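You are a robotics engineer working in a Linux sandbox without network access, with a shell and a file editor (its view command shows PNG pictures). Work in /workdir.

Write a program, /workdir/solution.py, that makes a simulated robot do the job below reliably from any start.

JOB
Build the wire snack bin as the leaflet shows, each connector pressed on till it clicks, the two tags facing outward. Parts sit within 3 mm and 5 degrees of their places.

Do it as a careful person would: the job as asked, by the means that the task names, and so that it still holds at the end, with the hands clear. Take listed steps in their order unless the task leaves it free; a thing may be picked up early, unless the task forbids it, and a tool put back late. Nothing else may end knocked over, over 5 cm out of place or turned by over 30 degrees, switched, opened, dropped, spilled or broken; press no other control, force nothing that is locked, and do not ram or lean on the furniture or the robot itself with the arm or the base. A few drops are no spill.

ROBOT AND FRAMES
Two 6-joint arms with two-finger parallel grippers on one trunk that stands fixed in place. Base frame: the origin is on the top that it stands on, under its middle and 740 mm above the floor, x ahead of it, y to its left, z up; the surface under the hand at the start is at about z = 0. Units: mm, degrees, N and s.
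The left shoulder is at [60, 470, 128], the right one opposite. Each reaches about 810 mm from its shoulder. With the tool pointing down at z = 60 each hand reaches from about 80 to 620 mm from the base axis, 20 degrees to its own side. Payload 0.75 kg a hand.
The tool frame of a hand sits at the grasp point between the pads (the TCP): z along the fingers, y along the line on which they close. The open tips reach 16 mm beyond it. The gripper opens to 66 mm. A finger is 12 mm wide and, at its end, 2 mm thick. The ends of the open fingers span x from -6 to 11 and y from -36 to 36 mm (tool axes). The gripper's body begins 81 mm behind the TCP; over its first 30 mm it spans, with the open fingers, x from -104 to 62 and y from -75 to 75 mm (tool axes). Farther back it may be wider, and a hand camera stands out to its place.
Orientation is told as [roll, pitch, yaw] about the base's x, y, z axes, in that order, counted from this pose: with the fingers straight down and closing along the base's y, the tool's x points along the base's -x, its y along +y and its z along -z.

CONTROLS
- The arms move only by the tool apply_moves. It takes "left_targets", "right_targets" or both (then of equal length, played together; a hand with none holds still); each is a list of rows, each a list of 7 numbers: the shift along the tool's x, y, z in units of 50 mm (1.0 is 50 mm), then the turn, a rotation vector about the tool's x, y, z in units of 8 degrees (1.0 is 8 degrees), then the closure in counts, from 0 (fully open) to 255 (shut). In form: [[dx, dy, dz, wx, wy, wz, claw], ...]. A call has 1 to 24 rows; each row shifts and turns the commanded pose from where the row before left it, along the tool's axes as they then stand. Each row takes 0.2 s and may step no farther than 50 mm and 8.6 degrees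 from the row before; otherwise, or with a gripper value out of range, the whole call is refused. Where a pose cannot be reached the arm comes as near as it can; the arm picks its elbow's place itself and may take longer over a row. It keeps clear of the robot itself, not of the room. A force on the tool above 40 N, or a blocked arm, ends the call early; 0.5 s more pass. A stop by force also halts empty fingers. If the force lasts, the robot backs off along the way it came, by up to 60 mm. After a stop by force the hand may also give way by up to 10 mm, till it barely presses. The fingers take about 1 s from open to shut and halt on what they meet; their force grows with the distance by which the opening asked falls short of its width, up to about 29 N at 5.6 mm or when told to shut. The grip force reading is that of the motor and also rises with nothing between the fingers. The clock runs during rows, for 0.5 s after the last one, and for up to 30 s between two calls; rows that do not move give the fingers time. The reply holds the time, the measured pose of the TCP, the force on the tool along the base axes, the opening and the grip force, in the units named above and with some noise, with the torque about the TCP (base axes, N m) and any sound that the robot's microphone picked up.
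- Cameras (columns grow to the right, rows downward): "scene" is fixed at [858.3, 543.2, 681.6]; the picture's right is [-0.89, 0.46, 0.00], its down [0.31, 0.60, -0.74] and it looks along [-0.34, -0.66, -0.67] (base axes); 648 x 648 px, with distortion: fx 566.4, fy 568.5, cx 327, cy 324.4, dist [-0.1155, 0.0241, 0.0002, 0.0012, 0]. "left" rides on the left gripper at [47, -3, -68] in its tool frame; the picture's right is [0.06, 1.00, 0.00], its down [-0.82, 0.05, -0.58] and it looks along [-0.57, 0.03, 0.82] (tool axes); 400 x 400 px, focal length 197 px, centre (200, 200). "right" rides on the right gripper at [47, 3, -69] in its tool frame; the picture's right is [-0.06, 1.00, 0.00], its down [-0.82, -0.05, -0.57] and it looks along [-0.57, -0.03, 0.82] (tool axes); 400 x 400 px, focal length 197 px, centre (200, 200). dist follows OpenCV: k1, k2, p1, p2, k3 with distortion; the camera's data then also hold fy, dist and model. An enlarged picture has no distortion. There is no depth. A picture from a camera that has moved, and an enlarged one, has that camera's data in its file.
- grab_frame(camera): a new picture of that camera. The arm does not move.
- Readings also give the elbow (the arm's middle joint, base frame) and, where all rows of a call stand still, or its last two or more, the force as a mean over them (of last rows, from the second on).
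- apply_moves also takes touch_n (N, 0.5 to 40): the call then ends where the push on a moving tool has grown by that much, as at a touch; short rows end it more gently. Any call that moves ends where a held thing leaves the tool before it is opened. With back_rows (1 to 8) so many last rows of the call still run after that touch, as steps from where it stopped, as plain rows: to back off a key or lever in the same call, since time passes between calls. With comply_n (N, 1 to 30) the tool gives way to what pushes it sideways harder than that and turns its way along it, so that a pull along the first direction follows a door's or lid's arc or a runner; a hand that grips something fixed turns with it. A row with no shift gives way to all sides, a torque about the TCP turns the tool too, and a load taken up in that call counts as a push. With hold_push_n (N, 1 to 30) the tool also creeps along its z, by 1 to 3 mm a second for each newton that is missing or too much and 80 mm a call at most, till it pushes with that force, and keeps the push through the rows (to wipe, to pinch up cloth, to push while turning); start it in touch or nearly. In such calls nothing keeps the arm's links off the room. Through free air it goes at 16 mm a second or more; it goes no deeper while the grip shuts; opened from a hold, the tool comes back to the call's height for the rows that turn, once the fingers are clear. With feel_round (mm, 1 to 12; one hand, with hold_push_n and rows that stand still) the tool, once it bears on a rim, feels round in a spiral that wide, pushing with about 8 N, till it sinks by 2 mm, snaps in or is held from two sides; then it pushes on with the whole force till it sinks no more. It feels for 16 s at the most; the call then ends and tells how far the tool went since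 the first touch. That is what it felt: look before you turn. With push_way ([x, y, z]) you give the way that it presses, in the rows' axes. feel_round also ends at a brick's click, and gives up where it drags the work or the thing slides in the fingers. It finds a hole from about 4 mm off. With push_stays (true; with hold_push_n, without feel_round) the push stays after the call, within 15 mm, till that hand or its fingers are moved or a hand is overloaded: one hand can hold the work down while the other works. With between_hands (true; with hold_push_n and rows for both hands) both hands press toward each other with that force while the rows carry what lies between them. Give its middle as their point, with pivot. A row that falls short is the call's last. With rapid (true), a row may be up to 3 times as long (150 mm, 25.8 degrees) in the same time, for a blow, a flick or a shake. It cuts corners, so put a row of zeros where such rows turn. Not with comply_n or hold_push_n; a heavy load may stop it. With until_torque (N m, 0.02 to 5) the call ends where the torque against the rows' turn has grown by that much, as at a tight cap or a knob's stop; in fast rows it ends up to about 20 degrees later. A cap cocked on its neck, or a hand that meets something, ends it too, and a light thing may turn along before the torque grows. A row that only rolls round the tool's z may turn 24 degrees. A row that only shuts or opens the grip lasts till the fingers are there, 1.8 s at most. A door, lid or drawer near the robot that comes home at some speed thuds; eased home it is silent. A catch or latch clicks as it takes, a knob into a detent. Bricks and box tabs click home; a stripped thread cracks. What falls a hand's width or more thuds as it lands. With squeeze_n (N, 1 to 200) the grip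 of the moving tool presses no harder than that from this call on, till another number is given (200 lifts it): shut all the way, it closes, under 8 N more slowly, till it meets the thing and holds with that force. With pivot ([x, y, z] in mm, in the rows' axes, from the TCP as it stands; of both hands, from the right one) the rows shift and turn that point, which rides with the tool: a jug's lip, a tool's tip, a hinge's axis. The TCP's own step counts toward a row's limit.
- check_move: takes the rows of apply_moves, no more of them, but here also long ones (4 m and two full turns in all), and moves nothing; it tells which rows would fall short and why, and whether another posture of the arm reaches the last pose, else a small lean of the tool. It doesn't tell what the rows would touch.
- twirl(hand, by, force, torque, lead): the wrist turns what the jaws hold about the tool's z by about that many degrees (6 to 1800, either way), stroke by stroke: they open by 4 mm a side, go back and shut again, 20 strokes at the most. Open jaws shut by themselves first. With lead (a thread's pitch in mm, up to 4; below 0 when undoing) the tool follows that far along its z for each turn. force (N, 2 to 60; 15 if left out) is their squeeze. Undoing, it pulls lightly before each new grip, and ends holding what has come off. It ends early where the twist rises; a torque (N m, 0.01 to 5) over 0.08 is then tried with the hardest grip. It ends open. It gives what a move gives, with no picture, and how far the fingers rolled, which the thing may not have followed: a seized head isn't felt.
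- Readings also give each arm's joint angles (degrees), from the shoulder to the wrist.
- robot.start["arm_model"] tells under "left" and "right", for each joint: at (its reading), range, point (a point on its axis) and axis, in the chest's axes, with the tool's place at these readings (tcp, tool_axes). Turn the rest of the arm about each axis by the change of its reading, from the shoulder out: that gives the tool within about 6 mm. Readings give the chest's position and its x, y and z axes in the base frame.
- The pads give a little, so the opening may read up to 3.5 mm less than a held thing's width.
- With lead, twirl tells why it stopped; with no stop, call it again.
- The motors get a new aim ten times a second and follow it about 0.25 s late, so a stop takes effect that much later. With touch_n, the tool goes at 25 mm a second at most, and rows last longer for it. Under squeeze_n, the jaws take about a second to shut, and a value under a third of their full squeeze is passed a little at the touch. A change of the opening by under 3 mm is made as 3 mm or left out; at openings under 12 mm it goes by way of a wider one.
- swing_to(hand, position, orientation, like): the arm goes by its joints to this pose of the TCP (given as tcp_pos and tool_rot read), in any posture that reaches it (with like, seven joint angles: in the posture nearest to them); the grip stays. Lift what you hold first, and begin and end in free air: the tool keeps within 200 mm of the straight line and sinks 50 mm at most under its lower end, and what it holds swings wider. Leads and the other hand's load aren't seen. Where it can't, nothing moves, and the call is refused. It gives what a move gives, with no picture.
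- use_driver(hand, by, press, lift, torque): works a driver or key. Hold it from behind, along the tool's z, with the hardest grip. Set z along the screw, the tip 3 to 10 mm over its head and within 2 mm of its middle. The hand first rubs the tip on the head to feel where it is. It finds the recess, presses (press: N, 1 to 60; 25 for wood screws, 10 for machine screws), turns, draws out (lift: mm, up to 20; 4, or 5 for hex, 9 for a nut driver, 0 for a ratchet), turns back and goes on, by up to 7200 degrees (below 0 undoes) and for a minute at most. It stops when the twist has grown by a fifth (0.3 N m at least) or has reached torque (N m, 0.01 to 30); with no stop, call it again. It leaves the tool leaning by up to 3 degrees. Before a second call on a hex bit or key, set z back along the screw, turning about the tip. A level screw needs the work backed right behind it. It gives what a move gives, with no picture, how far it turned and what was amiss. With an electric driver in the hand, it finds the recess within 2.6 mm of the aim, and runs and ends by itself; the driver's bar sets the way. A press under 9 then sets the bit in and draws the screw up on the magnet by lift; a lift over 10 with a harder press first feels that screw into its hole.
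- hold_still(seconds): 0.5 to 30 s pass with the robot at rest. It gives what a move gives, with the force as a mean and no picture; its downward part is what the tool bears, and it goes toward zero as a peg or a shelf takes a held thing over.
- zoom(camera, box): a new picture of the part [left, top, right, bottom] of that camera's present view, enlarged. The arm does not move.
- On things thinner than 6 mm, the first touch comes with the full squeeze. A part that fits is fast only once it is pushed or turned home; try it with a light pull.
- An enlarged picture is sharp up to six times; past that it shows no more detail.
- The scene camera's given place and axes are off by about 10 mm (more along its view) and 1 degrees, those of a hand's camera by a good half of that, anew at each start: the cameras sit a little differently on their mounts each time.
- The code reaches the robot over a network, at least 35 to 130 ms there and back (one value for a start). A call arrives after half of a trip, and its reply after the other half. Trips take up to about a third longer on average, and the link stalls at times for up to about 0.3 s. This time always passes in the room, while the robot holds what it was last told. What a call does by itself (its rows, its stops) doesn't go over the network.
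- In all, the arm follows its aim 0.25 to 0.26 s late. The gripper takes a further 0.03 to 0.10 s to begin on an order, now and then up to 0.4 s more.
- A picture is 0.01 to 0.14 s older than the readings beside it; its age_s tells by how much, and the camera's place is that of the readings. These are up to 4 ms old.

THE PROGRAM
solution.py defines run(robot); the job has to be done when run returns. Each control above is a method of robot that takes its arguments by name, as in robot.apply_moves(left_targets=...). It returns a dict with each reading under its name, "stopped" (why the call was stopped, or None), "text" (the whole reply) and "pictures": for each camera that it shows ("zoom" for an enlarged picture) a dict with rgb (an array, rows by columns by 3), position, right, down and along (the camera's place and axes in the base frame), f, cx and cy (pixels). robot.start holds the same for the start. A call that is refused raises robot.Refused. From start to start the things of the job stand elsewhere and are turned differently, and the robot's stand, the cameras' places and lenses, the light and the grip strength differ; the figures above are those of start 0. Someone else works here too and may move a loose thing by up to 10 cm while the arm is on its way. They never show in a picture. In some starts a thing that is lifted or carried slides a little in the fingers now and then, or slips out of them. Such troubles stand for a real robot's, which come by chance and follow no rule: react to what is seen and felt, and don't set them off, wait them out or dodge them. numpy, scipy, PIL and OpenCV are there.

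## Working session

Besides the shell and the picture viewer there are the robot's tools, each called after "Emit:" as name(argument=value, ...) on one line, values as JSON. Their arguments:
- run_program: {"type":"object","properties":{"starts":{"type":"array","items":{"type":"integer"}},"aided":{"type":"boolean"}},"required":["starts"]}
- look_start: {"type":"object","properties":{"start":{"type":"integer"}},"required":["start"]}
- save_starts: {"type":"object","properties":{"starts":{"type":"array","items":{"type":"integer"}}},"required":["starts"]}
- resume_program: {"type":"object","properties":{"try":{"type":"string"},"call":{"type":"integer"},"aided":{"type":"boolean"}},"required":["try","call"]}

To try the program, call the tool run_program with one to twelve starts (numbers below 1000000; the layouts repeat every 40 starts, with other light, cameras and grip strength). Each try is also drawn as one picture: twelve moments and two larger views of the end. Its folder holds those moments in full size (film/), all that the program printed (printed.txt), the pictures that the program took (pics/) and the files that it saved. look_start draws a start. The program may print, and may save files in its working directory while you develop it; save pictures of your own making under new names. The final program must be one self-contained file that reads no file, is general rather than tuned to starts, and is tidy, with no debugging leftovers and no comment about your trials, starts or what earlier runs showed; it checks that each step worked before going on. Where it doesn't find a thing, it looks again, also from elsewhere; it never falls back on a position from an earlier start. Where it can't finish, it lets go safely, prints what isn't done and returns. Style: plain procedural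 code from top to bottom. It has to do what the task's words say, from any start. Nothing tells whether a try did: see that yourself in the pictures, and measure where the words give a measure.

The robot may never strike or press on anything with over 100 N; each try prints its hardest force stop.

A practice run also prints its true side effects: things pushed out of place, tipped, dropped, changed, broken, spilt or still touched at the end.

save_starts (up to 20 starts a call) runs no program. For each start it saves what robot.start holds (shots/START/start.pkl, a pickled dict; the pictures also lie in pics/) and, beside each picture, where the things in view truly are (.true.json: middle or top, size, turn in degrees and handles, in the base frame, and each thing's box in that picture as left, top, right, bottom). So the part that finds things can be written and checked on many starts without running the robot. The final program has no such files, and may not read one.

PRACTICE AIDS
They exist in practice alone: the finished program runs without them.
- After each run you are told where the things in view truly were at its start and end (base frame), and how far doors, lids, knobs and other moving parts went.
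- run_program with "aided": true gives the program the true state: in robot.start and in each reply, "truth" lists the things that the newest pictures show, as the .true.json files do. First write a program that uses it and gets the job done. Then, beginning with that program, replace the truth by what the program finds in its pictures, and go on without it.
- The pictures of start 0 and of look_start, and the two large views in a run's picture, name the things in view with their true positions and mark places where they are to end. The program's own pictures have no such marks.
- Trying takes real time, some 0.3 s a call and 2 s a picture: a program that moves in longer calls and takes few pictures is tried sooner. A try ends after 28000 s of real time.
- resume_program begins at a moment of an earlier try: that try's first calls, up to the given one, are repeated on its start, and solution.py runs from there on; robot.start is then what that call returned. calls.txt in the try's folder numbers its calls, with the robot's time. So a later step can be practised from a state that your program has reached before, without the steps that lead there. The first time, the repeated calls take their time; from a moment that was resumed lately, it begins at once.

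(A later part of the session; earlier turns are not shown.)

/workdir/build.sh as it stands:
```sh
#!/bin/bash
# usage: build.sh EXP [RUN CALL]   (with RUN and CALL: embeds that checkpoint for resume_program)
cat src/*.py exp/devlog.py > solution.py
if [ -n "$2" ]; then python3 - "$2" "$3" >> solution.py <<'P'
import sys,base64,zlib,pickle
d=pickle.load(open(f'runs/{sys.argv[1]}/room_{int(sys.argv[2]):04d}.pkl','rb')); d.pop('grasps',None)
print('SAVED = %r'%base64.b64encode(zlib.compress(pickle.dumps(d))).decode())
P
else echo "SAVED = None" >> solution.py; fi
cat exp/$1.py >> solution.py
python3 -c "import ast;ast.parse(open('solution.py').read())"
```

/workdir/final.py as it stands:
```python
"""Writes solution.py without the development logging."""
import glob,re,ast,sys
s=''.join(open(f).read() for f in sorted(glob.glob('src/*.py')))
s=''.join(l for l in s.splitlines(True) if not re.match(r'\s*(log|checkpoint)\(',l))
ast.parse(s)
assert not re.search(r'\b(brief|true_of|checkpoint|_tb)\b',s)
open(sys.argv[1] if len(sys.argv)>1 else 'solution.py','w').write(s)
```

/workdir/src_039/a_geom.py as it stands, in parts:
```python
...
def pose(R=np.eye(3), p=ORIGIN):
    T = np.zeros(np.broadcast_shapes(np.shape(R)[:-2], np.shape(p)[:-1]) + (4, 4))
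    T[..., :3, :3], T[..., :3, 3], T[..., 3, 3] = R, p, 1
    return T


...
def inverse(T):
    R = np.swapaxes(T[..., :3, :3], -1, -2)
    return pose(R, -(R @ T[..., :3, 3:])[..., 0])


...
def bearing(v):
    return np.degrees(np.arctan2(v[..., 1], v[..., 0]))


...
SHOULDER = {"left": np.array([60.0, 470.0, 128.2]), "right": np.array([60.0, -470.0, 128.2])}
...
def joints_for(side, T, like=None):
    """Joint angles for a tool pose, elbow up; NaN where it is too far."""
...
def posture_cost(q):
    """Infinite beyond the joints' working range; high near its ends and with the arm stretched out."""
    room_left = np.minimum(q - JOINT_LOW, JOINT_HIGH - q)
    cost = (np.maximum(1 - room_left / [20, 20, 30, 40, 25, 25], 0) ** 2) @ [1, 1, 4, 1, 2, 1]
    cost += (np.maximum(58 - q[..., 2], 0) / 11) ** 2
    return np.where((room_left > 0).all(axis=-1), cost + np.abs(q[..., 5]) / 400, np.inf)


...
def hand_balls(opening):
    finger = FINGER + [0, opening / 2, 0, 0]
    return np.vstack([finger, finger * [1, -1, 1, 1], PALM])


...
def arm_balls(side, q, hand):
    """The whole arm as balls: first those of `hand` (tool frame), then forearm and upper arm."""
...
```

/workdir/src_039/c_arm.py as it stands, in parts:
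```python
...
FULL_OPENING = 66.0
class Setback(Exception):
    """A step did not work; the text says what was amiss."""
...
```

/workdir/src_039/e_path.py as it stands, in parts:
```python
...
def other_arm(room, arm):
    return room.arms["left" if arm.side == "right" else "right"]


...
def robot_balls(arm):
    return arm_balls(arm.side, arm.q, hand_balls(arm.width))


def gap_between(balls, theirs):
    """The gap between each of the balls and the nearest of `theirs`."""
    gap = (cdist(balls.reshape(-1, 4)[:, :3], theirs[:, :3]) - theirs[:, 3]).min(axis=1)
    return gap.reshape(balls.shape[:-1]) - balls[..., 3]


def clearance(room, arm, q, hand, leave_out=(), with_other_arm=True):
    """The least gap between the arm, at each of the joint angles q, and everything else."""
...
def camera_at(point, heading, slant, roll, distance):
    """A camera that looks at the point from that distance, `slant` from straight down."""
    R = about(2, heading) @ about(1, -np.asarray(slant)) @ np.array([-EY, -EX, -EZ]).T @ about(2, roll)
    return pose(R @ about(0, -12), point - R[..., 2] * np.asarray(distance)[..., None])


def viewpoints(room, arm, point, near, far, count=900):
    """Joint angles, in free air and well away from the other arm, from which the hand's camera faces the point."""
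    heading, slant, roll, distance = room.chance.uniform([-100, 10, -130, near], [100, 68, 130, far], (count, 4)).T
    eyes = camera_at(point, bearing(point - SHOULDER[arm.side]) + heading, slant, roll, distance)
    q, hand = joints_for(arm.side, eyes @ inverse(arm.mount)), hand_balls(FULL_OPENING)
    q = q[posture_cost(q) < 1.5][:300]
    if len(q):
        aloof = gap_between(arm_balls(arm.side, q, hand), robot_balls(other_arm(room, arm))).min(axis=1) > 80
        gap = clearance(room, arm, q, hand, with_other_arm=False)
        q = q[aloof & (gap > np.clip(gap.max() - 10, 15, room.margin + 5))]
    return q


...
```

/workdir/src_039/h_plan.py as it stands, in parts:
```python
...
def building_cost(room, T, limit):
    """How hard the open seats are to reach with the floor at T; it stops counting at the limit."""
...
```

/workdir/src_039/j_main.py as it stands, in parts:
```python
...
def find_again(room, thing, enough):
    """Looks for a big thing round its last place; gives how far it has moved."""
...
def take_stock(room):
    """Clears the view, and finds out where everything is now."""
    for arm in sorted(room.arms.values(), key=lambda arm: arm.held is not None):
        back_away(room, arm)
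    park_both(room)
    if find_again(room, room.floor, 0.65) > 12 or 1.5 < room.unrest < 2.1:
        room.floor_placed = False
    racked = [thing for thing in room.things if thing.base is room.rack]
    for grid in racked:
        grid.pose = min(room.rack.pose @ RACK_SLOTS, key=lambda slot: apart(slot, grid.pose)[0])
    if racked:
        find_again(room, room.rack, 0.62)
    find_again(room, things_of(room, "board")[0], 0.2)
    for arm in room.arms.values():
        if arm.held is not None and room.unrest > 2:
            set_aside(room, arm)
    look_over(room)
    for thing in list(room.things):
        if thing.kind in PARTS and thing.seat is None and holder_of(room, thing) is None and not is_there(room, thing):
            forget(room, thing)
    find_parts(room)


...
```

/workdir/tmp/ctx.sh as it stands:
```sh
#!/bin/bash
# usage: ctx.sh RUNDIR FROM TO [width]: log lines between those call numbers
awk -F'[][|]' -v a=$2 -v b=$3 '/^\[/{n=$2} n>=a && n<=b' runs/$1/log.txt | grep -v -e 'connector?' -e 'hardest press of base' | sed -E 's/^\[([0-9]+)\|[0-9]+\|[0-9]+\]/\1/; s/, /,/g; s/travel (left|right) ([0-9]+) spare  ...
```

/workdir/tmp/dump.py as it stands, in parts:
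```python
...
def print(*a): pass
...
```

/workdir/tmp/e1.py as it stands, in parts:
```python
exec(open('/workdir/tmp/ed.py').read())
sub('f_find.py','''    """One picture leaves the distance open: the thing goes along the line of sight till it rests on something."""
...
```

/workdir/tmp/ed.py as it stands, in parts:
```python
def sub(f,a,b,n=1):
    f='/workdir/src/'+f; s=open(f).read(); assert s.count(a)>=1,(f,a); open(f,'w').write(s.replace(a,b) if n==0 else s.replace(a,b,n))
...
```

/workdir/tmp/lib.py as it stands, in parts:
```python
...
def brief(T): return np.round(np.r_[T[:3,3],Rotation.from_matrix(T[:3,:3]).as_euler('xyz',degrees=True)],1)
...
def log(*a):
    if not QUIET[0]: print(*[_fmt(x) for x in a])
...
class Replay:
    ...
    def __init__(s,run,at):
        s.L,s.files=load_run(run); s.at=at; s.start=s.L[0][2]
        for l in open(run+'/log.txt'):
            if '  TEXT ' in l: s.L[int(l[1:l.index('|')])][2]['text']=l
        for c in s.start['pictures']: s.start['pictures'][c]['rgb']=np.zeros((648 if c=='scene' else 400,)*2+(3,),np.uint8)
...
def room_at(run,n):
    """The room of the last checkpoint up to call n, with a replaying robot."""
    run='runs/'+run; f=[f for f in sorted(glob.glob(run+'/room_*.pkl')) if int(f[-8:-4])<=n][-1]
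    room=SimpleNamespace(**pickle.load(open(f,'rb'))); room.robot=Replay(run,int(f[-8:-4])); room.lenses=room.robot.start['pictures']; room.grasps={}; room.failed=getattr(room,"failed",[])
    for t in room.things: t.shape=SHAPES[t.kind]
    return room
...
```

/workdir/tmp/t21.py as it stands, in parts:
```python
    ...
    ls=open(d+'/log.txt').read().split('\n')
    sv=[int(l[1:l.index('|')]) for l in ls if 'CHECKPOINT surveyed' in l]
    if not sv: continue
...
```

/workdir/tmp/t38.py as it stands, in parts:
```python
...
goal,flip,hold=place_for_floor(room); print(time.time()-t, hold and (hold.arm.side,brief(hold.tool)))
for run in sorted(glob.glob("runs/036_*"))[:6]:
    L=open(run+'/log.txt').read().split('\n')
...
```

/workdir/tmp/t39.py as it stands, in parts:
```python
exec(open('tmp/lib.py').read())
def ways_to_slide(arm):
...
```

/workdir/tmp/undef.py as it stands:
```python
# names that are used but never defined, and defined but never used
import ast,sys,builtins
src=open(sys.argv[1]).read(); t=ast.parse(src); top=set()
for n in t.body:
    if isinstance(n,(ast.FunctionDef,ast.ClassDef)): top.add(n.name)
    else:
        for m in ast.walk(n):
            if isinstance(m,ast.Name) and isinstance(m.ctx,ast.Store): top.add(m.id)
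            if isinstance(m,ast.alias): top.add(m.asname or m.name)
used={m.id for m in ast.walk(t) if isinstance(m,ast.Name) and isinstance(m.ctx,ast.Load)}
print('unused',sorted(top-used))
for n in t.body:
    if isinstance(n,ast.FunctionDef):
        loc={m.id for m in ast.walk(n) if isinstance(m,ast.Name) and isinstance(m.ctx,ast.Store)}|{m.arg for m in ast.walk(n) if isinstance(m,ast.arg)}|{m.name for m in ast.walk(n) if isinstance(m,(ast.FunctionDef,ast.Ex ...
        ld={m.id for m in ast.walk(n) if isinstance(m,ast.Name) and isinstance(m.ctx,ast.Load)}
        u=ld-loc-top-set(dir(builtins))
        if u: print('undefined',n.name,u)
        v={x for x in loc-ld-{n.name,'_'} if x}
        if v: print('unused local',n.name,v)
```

```bash
cd /workdir; tmp/ctx.sh 039_start28 67 200 170 | grep -v "^[0-9]* search floor \(left\|right\)" | head -70; cat > tmp/t40.py <<'E'
exec(open('tmp/lib.py').read())
def stats(room,arm,point,near,far,count):
    heading, slant, roll, distance = room.chance.uniform([-100, 10, -130, near], [100, 68, 130, far], (count, 4)).T
    eyes = camera_at(point, bearing(point - SHOULDER[arm.side]) + heading, slant, roll, distance)
    q, hand = joints_for(arm.side, eyes @ inverse(arm.mount)), hand_balls(FULL_OPENING)
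    q = q[posture_cost(q) < 1.5]; n=len(q); q=q[:300]
    aloof = gap_between(arm_balls(arm.side, q, hand), robot_balls(other_arm(room, arm))).min(axis=1) > 80
    gap = clearance(room, arm, q, hand, with_other_arm=False)
    return n,int(aloof.sum()),[int((aloof&(gap>g)).sum()) for g in (15,25,35,50)]
for run in sorted(glob.glob('runs/039_*')+glob.glob('runs/036_*')):
    L=open(run+'/log.txt').read().split('\n')
    n=[int(l[1:l.index('|')]) for l in L if 'CHECKPOINT surveyed' in l][0]
    room=room_at(run[5:],n)
    print(run[5:],brief(room.floor.pose)[:2],[stats(room,a,room.floor.pose[:3,3],200,430,3000) for a in room.arms.values()])
E
python3 tmp/t40.py
```

```text
67 calibration left [0.4,1.0] [476.5,-43.9,-0.1,-0.1,-0.0,133.9]
67 travel left 4 -0.6 [517.9,266.6,152.1,107.1,-57.5,-8.8]
70 calibration left [0.5,0.6,0.4] [475.9,-43.3,-0.1,-0.1,-0.0,133.7]
70 travel left 4 -1.06 [338.5,176.2,226.1,-140.6,11.1,171.5]
73 calibration left [1.3,0.9,1.1,1.2] [475.7,-43.4,-0.1,-0.1,-0.0,133.8]
73 SETBACK the left hand's camera does not find the floor 
73 CHECKPOINT setback
74 travel left 2 3.0 [350.0,500.0,290.0,180.0,40.0,112.0]
78 search floor scene 5 339.0 1.0 [475.4,-43.2,-0.9,-0.3,-0.2,133.7]
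79 search rack scene 5 533.99 0.96 [460.7,-315.9,0.8,-0.4,0.2,0.6]
80 search leaflet scene 5 239.53 0.85 [281.4,129.6,-0.8,-0.4,0.2,-3.6]
81 search board scene 5 39.86 0.59 [474.3,303.9,0.4,-0.0,-0.1,-0.5]
81 CHECKPOINT surveyed
81 travel left 1 0.72 [449.9,265.5,144.9,-108.6,-19.3,169.7]
83 calibration left [0.4] [472.7,-43.3,-0.1,-0.1,-0.0,133.6]
83 travel left 4 -3.96 [360.8,148.6,202.2,140.2,5.0,64.4]
86 calibration left [0.5,0.4] [476.1,-43.9,-0.1,-0.1,-0.0,133.8]
86 travel left 4 2.46 [429.8,249.0,125.5,121.0,10.3,36.8]
90 calibration left [0.9,0.7,0.7] [475.3,-43.3,-0.1,-0.1,-0.0,133.7]
90 travel left 4 -4.87 [585.3,223.7,142.7,109.6,-34.3,-14.0]
93 calibration left [0.7,0.9,0.9,0.8] [476.4,-46.2,-0.1,-0.1,-0.0,133.8]
93 travel left 4 -4.49 [322.3,129.7,214.9,-133.2,-3.8,-164.0]
96 calibration left [1.7,1.3,1.0,0.9,1.4] [476.2,-46.0,-0.1,-0.1,-0.0,133.8]
96 travel left 2 2.21 [371.1,226.2,182.2,-118.3,-12.9,-175.9]
98 calibration left [1.8,1.3,1.0,0.9,1.4,0.3] [476.3,-46.0,-0.1,-0.1,-0.0,133.8]
98 travel left 2 2.34 [402.5,169.5,189.1,131.4,-53.4,-2.0]
100 calibration left [1.7,1.4,1.0,0.8,1.7,0.5,1.3] [476.4,-46.1,-0.1,-0.1,-0.0,133.8]
100 travel left 4 0.59 [485.6,269.8,151.0,-103.7,-50.2,175.4]
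103 calibration left [1.5,1.5,1.0,0.9,1.7,0.7,1.3,0.6] [476.3,-46.1,-0.1,-0.1,-0.0,133.8]
103 travel left 4 0.73 [381.3,151.9,209.0,137.2,-4.0,50.6]
106 calibration left [1.4,2.0,1.0,0.7,1.5,0.8,1.3,0.6,1.4] [476.3,-46.1,-0.1,-0.1,-0.0,133.8]
106 travel left 2 3.0 [350.0,500.0,290.0,180.0,40.0,112.0]
108 travel right 1 15.0 [357.3,-237.2,240.8,140.5,1.1,179.8]
110 calibration right [1.5,2.0,1.0,0.7,1.5,0.8,1.4,0.6,1.4,1.1] [476.7,-45.7,-0.1,-0.1,-0.0,133.8]
110 travel right 1 15.0 [386.4,-29.6,271.3,164.3,-33.0,37.4]
113 calibration right [1.5,2.0,1.1,0.6,1.5,0.8,1.4,0.6,1.4,0.7,1.1] [476.8,-45.6,-0.1,-0.1,-0.0,133.8]
113 travel right 1 15.0 [421.7,-14.9,114.5,151.3,-6.5,81.4]
116 calibration right [1.5,2.0,1.1,0.6,1.5,0.8,1.4,0.6,1.4,1.5,1.0,0.9] [476.3,-45.9,-0.1,-0.1,-0.0,133.8]
116 travel right 2 0.05 [313.7,-196.0,219.4,-133.5,-39.9,-35.6]
119 calibration right [1.6,2.0,1.2,0.7,1.5,0.8,1.5,0.7,1.4,1.5,0.9,1.0,1.2] [476.6,-45.6,-0.1,-0.1,-0.0,133.8]
119 travel right 2 6.04 [507.4,-221.4,205.1,136.7,-38.3,174.9]
122 calibration right [1.6,2.0,1.2,0.7,1.5,0.8,1.4,0.7,1.4,2.3,1.3,1.1,1.9,1.6] [476.8,-45.4,-0.1,-0.1,-0.0,133.8]
122 travel right 1 3.13 [296.4,-132.6,183.4,135.3,1.0,143.7]
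124 calibration right [1.6,2.0,1.3,0.7,1.5,0.9,1.5,0.8,1.4,2.3,1.1,1.7,1.8,1.9,3.3] [476.8,-45.3,-0.1,-0.1,-0.0,133.8]
124 travel right 1 15.0 [442.1,-147.2,175.9,-148.0,-23.5,-15.7]
127 calibration right [1.7,2.1,1.4,0.8,1.5,0.9,1.6,0.8,1.4,2.0,1.7,2.5,3.0,2.6,4.1,4.1] [476.2,-45.7,-0.1,-0.1,-0.0,133.7]
127 travel right 1 15.0 [389.9,-60.6,111.0,-148.0,3.8,-113.0]
129 calibration right [1.8,2.1,1.5,0.9,1.5,1.0,1.7,0.9,1.4,1.5,1.5,2.6,2.8,3.3,4.6,4.1,2.9] [476.3,-45.5,-0.1,-0.1,-0.0,133.7]
129 travel right 1 15.0 [479.6,-213.7,290.4,-153.7,-38.5,31.0]
132 calibration right [1.8,2.1,1.6,1.0,1.5,1.0,1.7,1.0,1.4,1.6,1.6,2.3,2.9,3.8,5.2,3.3,2.9,2.0] [476.1,-45.6,-0.1,-0.1,-0.0,133.7]
132 travel right 1 15.0 [350.0,-500.0,290.0,-180.0,40.0,-112.0]
135 calibrated [1.2,-0.6,-0.1,0.0,-0.2,0.2,1.7,-1.3,-0.9,3.3,3.2,4.8,-0.2,-0.2,-0.2,-1.3,0.0,0.1,1.5,2.1,-3.4,0.3,0.5,-2.1,-0.1,-0.1,-0.2]
136    flips [[19.6,82,0.9],[-19.69,81,0.49],[6.15,67,0.76],[-27.78,84,0.39],[19.6,82,0.9],[-19.69,81,0.49]]
136    flips [[13.8,56,0.89],[-15.89,77,0.53],[2.99,69,0.71],[-44.9,104,0.29],[13.8,56,0.89],[-15.89,77,0.53]]
136    flips [[13.4,68,0.85],[-22.99,80,0.45],[0.18,84,0.68],[-34.68,104,0.38],[13.4,68,0.85],[-22.99,80,0.45]]
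136    flips [[15.1,77,0.86],[-16.19,96,0.56],[-7.52,84,0.58],[-43.31,103,0.3],[15.1,77,0.86],[-16.19,96,0.56]]
136    flips [[9.8,76,0.79],[-21.1,83,0.48],[-1.08,82,0.66],[-32.93,91,0.36],[14.8,76,0.86],[-17.39,92,0.54]]
136    flips [[17.6,62,0.94],[-22.4,92,0.49],[15.5,65,0.89],[-20.4,92,0.51],[17.6,62,0.94],[-29.09,103,0.45]]
137 tag? sweet [[0.87,[366.6,308.2,19.0,-56.8,3.6,172.9]],[0.75,[366.7,307.7,19.5,87.9,-12.2,-109.4]],[0.74,[361.8,312.3,15.5,86.7,-0.3,63.9]]]
138 tag? salty [[1.02,[424.5,380.3,17.5,-99.3,0.3,-70.9]],[0.98,[424.2,378.8,19.0,-76.7,10.2,-74.8]],[0.94,[423.8,380.5,18.0,88.7,-9.9,-158.1]]]
138 CHECKPOINT calibrated
138 floor place 21.87 [16.6,46.4,0.1,0.0,-0.0,36.0] [431.1,-65.6,-0.1,0.1,0.0,-10.3]
138 STEP slide right [430.3,-91.3,24.5,-180.0,15.1,-103.3]
138 travel right 2 14.93 [427.6,-102.7,67.9,-180.0,15.1,-103.3]
142   seen floor 870 0.32 [482.8,-39.5,-0.1,-0.0,0.1,133.8] ['off',[-27.2,-69.5,-10.1],'yaw',133.77,-46.0,'tilt',0.14,0]
142 SETBACK the floor is not where it should be 
142 CHECKPOINT setback
142 travel right 2 10.93 [350.0,-500.0,290.0,-180.0,40.0,-112.0]
146 search floor scene 5 339.0 1.0 [507.6,25.6,-0.7,-0.1,-0.1,133.9]
147 search rack scene 5 855.92 0.97 [461.4,-315.0,0.3,-0.3,0.1,0.6]
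036_start124 [436.1 184.5] [(1823, 300, [202, 195, 182, 159]), (590, 300, [101, 88, 75, 51])]
036_start125 [516.1  73.8] [(1448, 300, [165, 149, 138, 100]), (805, 300, [101, 86, 75, 56])]
036_start126 [396.8 -24.9] [(1469, 300, [147, 123, 105, 66]), (1579, 300, [129, 112, 99, 80])]
036_start127 [474.9  52.3] [(1529, 300, [173, 163, 146, 118]), (1082, 300, [129, 116, 98, 73])]
036_start128 [573.3  80.7] [(1218, 300, [181, 158, 138, 92]), (597, 300, [102, 93, 78, 53])]
036_start129 [474.9   8.2] [(1369, 300, [134, 107, 89, 57]), (1258, 300, [137, 125, 113, 93])]
036_start130 [535.8 101.9] [(1459, 300, [177, 168, 161, 142]), (627, 300, [80, 59, 44, 26])]
036_start131 [470.1  35.6] [(1477, 300, [188, 175, 167, 151]), (1177, 300, [140, 123, 111, 82])]
036_start132 [519.3 110.8] [(1550, 300, [203, 192, 182, 164]), (639, 300, [99, 81, 66, 42])]
036_start133 [497.   81.6] [(1541, 300, [205, 193, 184, 166]), (840, 300, [104, 80, 67, 46])]
036_start97 [501.7  39.6] [(1388, 300, [115, 89, 65, 33]), (1026, 300, [133, 122, 102, 77])]
036_start99 [505.2 -59.2] [(944, 300, [153, 145, 130, 104]), (1384, 300, [149, 136, 120, 102])]
039_start134 [ 535.8 -118.8] [(617, 300, [141, 120, 108, 84]), (1442, 300, [151, 135, 123, 100])]
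039_start135 [459.5 118.9] [(1740, 300, [177, 164, 154, 130]), (794, 300, [112, 95, 82, 58])]
039_start20 [551.9  57.1] [(1234, 300, [178, 164, 153, 129]), (743, 300, [80, 65, 50, 34])]
039_start21 [476.7   5.5] [(1344, 300, [174, 168, 158, 137]), (1260, 300, [139, 129, 113, 81])]
039_start22 [553.2  24.9] [(1098, 300, [107, 85, 67, 31]), (871, 300, [137, 120, 104, 86])]
039_start23 [529.2  84.9] [(1435, 300, [209, 194, 184, 165]), (710, 300, [97, 87, 71, 43])]
039_start24 [471.8   8.8] [(1381, 300, [131, 104, 85, 52]), (1262, 300, [130, 123, 105, 85])]
039_start25 [510.3  40.5] [(1354, 300, [158, 143, 122, 88]), (984, 300, [123, 113, 100, 76])]
039_start26 [512.6  -7.6] [(1139, 300, [188, 174, 151, 131]), (1199, 300, [143, 128, 110, 84])]
039_start27 [536.8  58.7] [(1309, 300, [167, 156, 140, 113]), (795, 300, [119, 104, 80, 55])]
039_start28 [488.2 -57.2] [(999, 300, [70, 48, 26, 3]), (1427, 300, [162, 149, 133, 113])]
039_start29 [517.7  42.8] [(1336, 300, [152, 137, 119, 80]), (936, 300, [123, 109, 88, 65])]
```

```bash
cd /workdir; cat > tmp/e.py <<'E'
exec(open('tmp/ed.py').read())
sub('e_path.py','np.clip(gap.max() - 10, 15, room.margin + 5)','np.clip(np.percentile(gap, 92), 15, room.margin + 5)')
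E
python3 tmp/e.py; grep -n "floor place\|STEP slide" runs/039_start22/log.txt | cut -c1-200; tmp/ctx.sh 039_start22 440 560 230 | grep -v "there?\|seated\|search\|travel" | head -50
```

```text
82:[69|367|63] floor place 17.73 [-25.2, 88.7, 0.1, -0.0, -0.0, 0.0] [461.1, 8.2, 0.2, 0.1, -0.0, -93.3]
83:[69|367|63] STEP slide right [479.5, -94.7, 24.8, -179.9, 15.0, -138.3]
341:[527|1242|119] floor place 8.03 [-18.3, -17.1, 0.1, 0.0, 0.0, 0.0] [451.5, 23.2, 1.0, 0.2, -0.2, -96.1]
342:[527|1242|119] STEP slide left [414.8, 140.0, 23.1, 179.9, 40.2, 116.8]
443   seen floor 1199 0.95 [465.9,4.8,0.5,0.1,0.0,-96.3] ['off',[-2.1,1.8,-9.5],'yaw',-96.29,-96.0,'tilt',0.12,0]
443   trials 1 [[67.4,278,0.94]] grip change [-0.7,1.0,0.8,-0.7,0.7,1.1] [[-0.1,-0.1,-0.1],[0.7,-6.3,-0.4],[1.3,1.0,-1.6]]
443   seen grid 278 0.94 [362.6,-53.8,107.4,95.6,88.5,0.6] ['off',[-3.4,2.2,-0.6],'yaw',0.57,0.0,'tilt',90.15,90]
448   seen floor 1230 0.95 [466.1,5.0,0.3,0.1,0.0,-96.3] ['off',[-1.9,2.0,-9.7],'yaw',-96.33,-96.0,'tilt',0.15,0]
448   trials 1 [[61.9,253,0.94]] grip change [0.0,0.0,-0.3,-0.0,-0.0,-0.0] [[-0.1,-0.0,-0.1],[1.4,-7.8,1.3],[1.8,1.1,-1.5]]
448   seen grid 253 0.94 [396.1,-50.1,86.1,10.6,89.7,-85.4] ['off',[-2.9,1.9,0.1],'yaw',-85.45,-126.0,'tilt',89.73,90]
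462   twist 0 0.23
465   seen floor 1030 0.95 [466.3,5.2,0.4,0.1,-0.0,-96.4] ['off',[-2.7,1.2,-9.6],'yaw',-96.37,-96.0,'tilt',0.08,0]
465   trials 1 [[49.6,242,0.9]] grip change [-0.3,-0.3,-0.0,-0.1,-0.2,-0.4] [[-0.1,-0.0,-0.1],[2.1,-6.8,0.8],[1.6,1.2,-1.9]]
465   seen grid 242 0.9 [397.4,-50.0,62.6,-68.7,89.8,-165.1] ['off',[-2.6,2.0,-0.4],'yaw',-165.08,174.0,'tilt',89.92,90]
465   lowered [0.1,0.2,-0.8] 0.27
472   seen floor 1674 0.92 [466.8,5.2,0.1,0.3,-0.1,-96.5] ['off',[-2.2,1.2,-9.9],'yaw',-96.5,-96.0,'tilt',0.26,0]
474 CHECKPOINT grid
474 plan grid cost inf of 9 [[411.5,74.5,62.7,0.3,-0.1,-96.5]]
474 SETBACK no grasp brings the grid to its place 
474 CHECKPOINT setback
488   seen floor 2296 0.87 [466.5,3.1,0.9,0.2,-0.1,-96.1] ['off',[-2.5,-0.9,-9.1],'yaw',-96.08,-96.0,'tilt',0.26,0]
497 plan grid cost inf of 9 [[410.9,72.0,63.6,0.3,-0.1,-96.1]]
497 SETBACK no grasp brings the grid to its place 
497 CHECKPOINT setback
503   seen floor 2305 0.93 [466.5,3.0,0.9,0.2,-0.1,-96.1] ['off',[-2.5,-1.0,-9.1],'yaw',-96.11,-96.0,'tilt',0.23,0]
512 plan grid cost inf of 9 [[410.9,72.2,63.7,0.2,-0.1,-96.1]]
512 SETBACK no grasp brings the grid to its place 
512 CHECKPOINT setback
518   seen floor 2291 0.93 [466.5,3.2,1.0,0.2,-0.2,-96.1] ['off',[-2.5,-0.8,-9.0],'yaw',-96.13,-96.0,'tilt',0.24,0]
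527 floor place 8.03 [-18.3,-17.1,0.1,0.0,0.0,0.0] [451.5,23.2,1.0,0.2,-0.2,-96.1]
527 STEP slide left [414.8,140.0,23.1,179.9,40.2,116.8]
531   seen floor 1758 0.91 [466.3,4.6,0.3,0.1,0.1,-96.3] ['off',[-2.7,0.6,-9.7],'yaw',-96.26,-96.0,'tilt',0.17,0]
537   shut 35.4 for 34.8 [-0.5,0.1,1.1]
549 plan grid cost 6.74 of 9 [[623.6,-219.9,64.0,0.2,0.0,104.6],['right',89,[-11.8,15.7,56.0,90.0,0.0,-34.0]],['left',418,[-48.6,0.0,-14.5,0.0,60.0,0.0]],[397.4,93.8,63.9,-84.9,89.8,179.3]]
549 STEP pick grid right
554   seen rack 356 0.95 [515.5,-246.9,1.6,-0.2,0.1,14.7] None
554   seen grid 330 0.96 [623.1,-218.4,68.3,0.2,0.2,104.6] ['off',[-4.9,0.6,1.3],'yaw',104.65,105.0,'tilt',0.26,0]
```

```bash
cd /workdir; cat > tmp/e.py <<'E'
exec(open('tmp/ed.py').read())
sub('j_main.py','''        find_again(room, room.floor, 0.65)
    room.floor.pose =''','''        find_again(room, room.floor, 0.65)
        if np.isinf(building_cost(room, room.floor.pose @ flip, 200.0)):
            raise Setback("the floor has not come to where the hands reach all of the bin")
    room.floor.pose =''')
E
python3 tmp/e.py; for a in "039_start27 1175 1200" "039_start27 835 858" "039_start27 420 441" "039_start135 1060 1082" "039_start20 995 1005" "039_start22 878 887" "039_start23 530 547"; do echo "== $a"; tmp/ctx.sh $a 190 | grep -v "flips\|vantage" | tail -9; done
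```

```text
== 039_start27 1175 1200
1179 plan tag cost 4.22 of 2 [[335.7,342.9,5.7,-91.0,-1.2,-60.6],['left',80,[0.0,-13.4,23.7,-180.0,60.0,-90.0]],[466.5,178.6,114.1,0.1,-0.2,-161.1]]
1179 STEP pick tag left
1179 travel left 1 3.0 [376.2,366.9,50.5,-178.6,-31.0,-151.3]
1183   seen tag 147 0.59 [336.0,347.1,1.1,-91.9,-0.7,-60.7] ['off',[8.0,2.1,-3.9],'yaw',-60.67,-61.0,'tilt',91.95,90]
1183   farther tag 3 -2.69
1196   shut 42.9 for 43 [2.2,-6.3,-0.3]
1197 SETBACK the tag does not come free 
1197 CHECKPOINT setback
1199 travel left 1 10.73 [350.0,500.0,290.0,180.0,40.0,112.0]
== 039_start27 835 858
851   shut 35.1 for 34.8 [-0.5,-0.3,1.5]
854 plan connector cost 1.05 of 4 [['left',122,[4.0,-4.0,9.4,180.0,40.0,-45.0]],[566.0,81.4,121.9,0.2,-0.1,-161.0]]
854 STEP fit connector left
854 travel left 2 4.17 [560.9,84.0,187.3,-179.8,40.1,154.2]
855   TEXT apply_moves ['heard: thud','stopped in row 9 (left hand): the held thing left the tool; the commanded pose is now the measured one']
856 SETBACK the left arm was stopped: stopped in row 9 (left hand): the held thing left the tool; the commanded pose is now the measured one 
856 CHECKPOINT setback
856 FORGET connector [556.2,302.4,140.0,-7.3,-22.1,-95.6]
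856 travel left 1 38.0 [350.0,500.0,290.0,180.0,40.0,112.0]
== 039_start27 420 441
435 plan grid cost 2.97 of 8 [['right',445,[-48.3,-0.0,12.9,180.0,-60.0,0.0]],['left',157,[49.3,0.0,12.9,-180.0,75.0,0.0]],[663.3,178.4,62.7,0.1,-0.1,109.1]]
435 STEP hand over grid right
435 travel right 3 3.0 [461.7,-43.4,278.2,90.0,-65.0,-160.0]
436 travel left 1 38.0 [486.5,191.3,387.3,123.3,10.2,12.1]
440   trials 11 [[86.4,338,0.99],[18.5,305,0.8],[7.4,348,0.76]] grip change [-39.6,5.6,-54.2,2.0,47.2,6.8] [[-0.0,0.0,0.0],[9.4,-4.9,-1.4],[0.7,3.5,-2.9]]
440   seen grid 338 0.99 [462.1,2.7,224.5,-25.1,19.1,109.3] ['off',[8.1,1.7,0.5],'yaw',109.31,109.0,'tilt',31.16,31]
440 SETBACK the grid has turned in the fingers 
440 CHECKPOINT setback
440 travel left 1 38.0 [350.0,500.0,290.0,180.0,40.0,112.0]
== 039_start135 1060 1082
1075   shut 9.9 for 10 [0.2,1.2,1.4]
1078 plan tag cost 0.95 of 1 [['left',35,[1.4,-0.0,23.7,180.0,15.0,0.0]],[493.2,184.7,114.3,-0.1,-0.1,-166.3]]
1078 STEP fit tag left
1078 travel left 1 3.0 [490.5,224.1,179.0,179.8,14.9,-166.3]
1079   TEXT apply_moves ['stopped in row 5 (left hand): the held thing left the tool; the commanded pose is now the measured one']
1080 SETBACK the left arm was stopped: stopped in row 5 (left hand): the held thing left the tool; the commanded pose is now the measured one 
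1080 CHECKPOINT setback
1080 FORGET tag [419.0,364.4,97.6,2.3,-7.2,117.6]
1080 travel left 1 38.0 [350.0,500.0,290.0,180.0,40.0,112.0]
== 039_start20 995 1005
998   TEXT apply_moves ['heard: snap']
998   push 23 [4.5,-2.0,22.3] [-0.4,-0.9,-0.5]
1000 CHECKPOINT connector
1000 travel left 2 3.81 [610.1,427.8,107.9,-119.4,-21.5,-157.3]
1004   inspected connector False [671.2,308.8,19.6,-20.9,-24.5,-159.0] ['off',[5.2,2.8,3.6],'yaw',-159.02,-40.0,'tilt',31.75,20]
1004 FORGET connector [671.2,308.8,19.6,-20.9,-24.5,-159.0]
1004 SETBACK the connector is not where it should be 
1004 CHECKPOINT setback
1004 travel left 2 30.16 [350.0,500.0,290.0,180.0,40.0,112.0]
== 039_start22 878 887
878   push 20 [2.2,1.8,19.5] [0.2,0.0,-1.0]
880 CHECKPOINT connector
880 travel right 1 14.78 [350.0,-500.0,290.0,-180.0,40.0,-112.0]
883 travel left 2 30.84 [484.1,546.1,91.8,-118.3,4.1,-174.0]
886   inspected connector False [564.1,399.1,24.5,-5.9,-13.2,-30.6] ['off',[-48.9,21.1,5.5],'yaw',-30.56,157.0,'tilt',14.43,0]
886 FORGET connector [564.1,399.1,24.5,-5.9,-13.2,-30.6]
886 SETBACK the connector is not where it should be 
886 CHECKPOINT setback
886 travel left 1 30.82 [350.0,500.0,290.0,180.0,40.0,112.0]
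== 039_start23 530 547
533   seen rack 554 0.94 [536.0,-221.7,-0.8,0.3,0.1,20.8] None
533   seen grid 297 0.96 [605.4,-195.7,66.0,0.1,-0.3,110.8] ['off',[-1.6,-3.7,-1.0],'yaw',110.81,111.0,'tilt',0.3,0]
544   shut 2.9 for 3.0 [-2.0,-1.5,-0.2]
545   TEXT apply_moves ['stopped in row 2 (right hand): the held thing left the tool; the commanded pose is now the measured one']
546 SETBACK the right arm was stopped: stopped in row 2 (right hand): the held thing left the tool; the commanded pose is now the measured one 
546 CHECKPOINT setback
546 FORGET grid [605.5,-195.7,78.6,-0.0,0.2,110.9]
546 travel right 1 6.64 [350.0,-500.0,290.0,-180.0,40.0,-112.0]
```

```bash
cd /workdir; rm -rf runs/029_* runs/030_*; rm -rf src_040; cp -r src src_040; ./build.sh e13; python3 final.py tmp/fin.py; awk 'length>120' tmp/fin.py; python3 tmp/undef.py tmp/fin.py
```

```text
unused ['run']
unused local stray_wires {'lines'}
```

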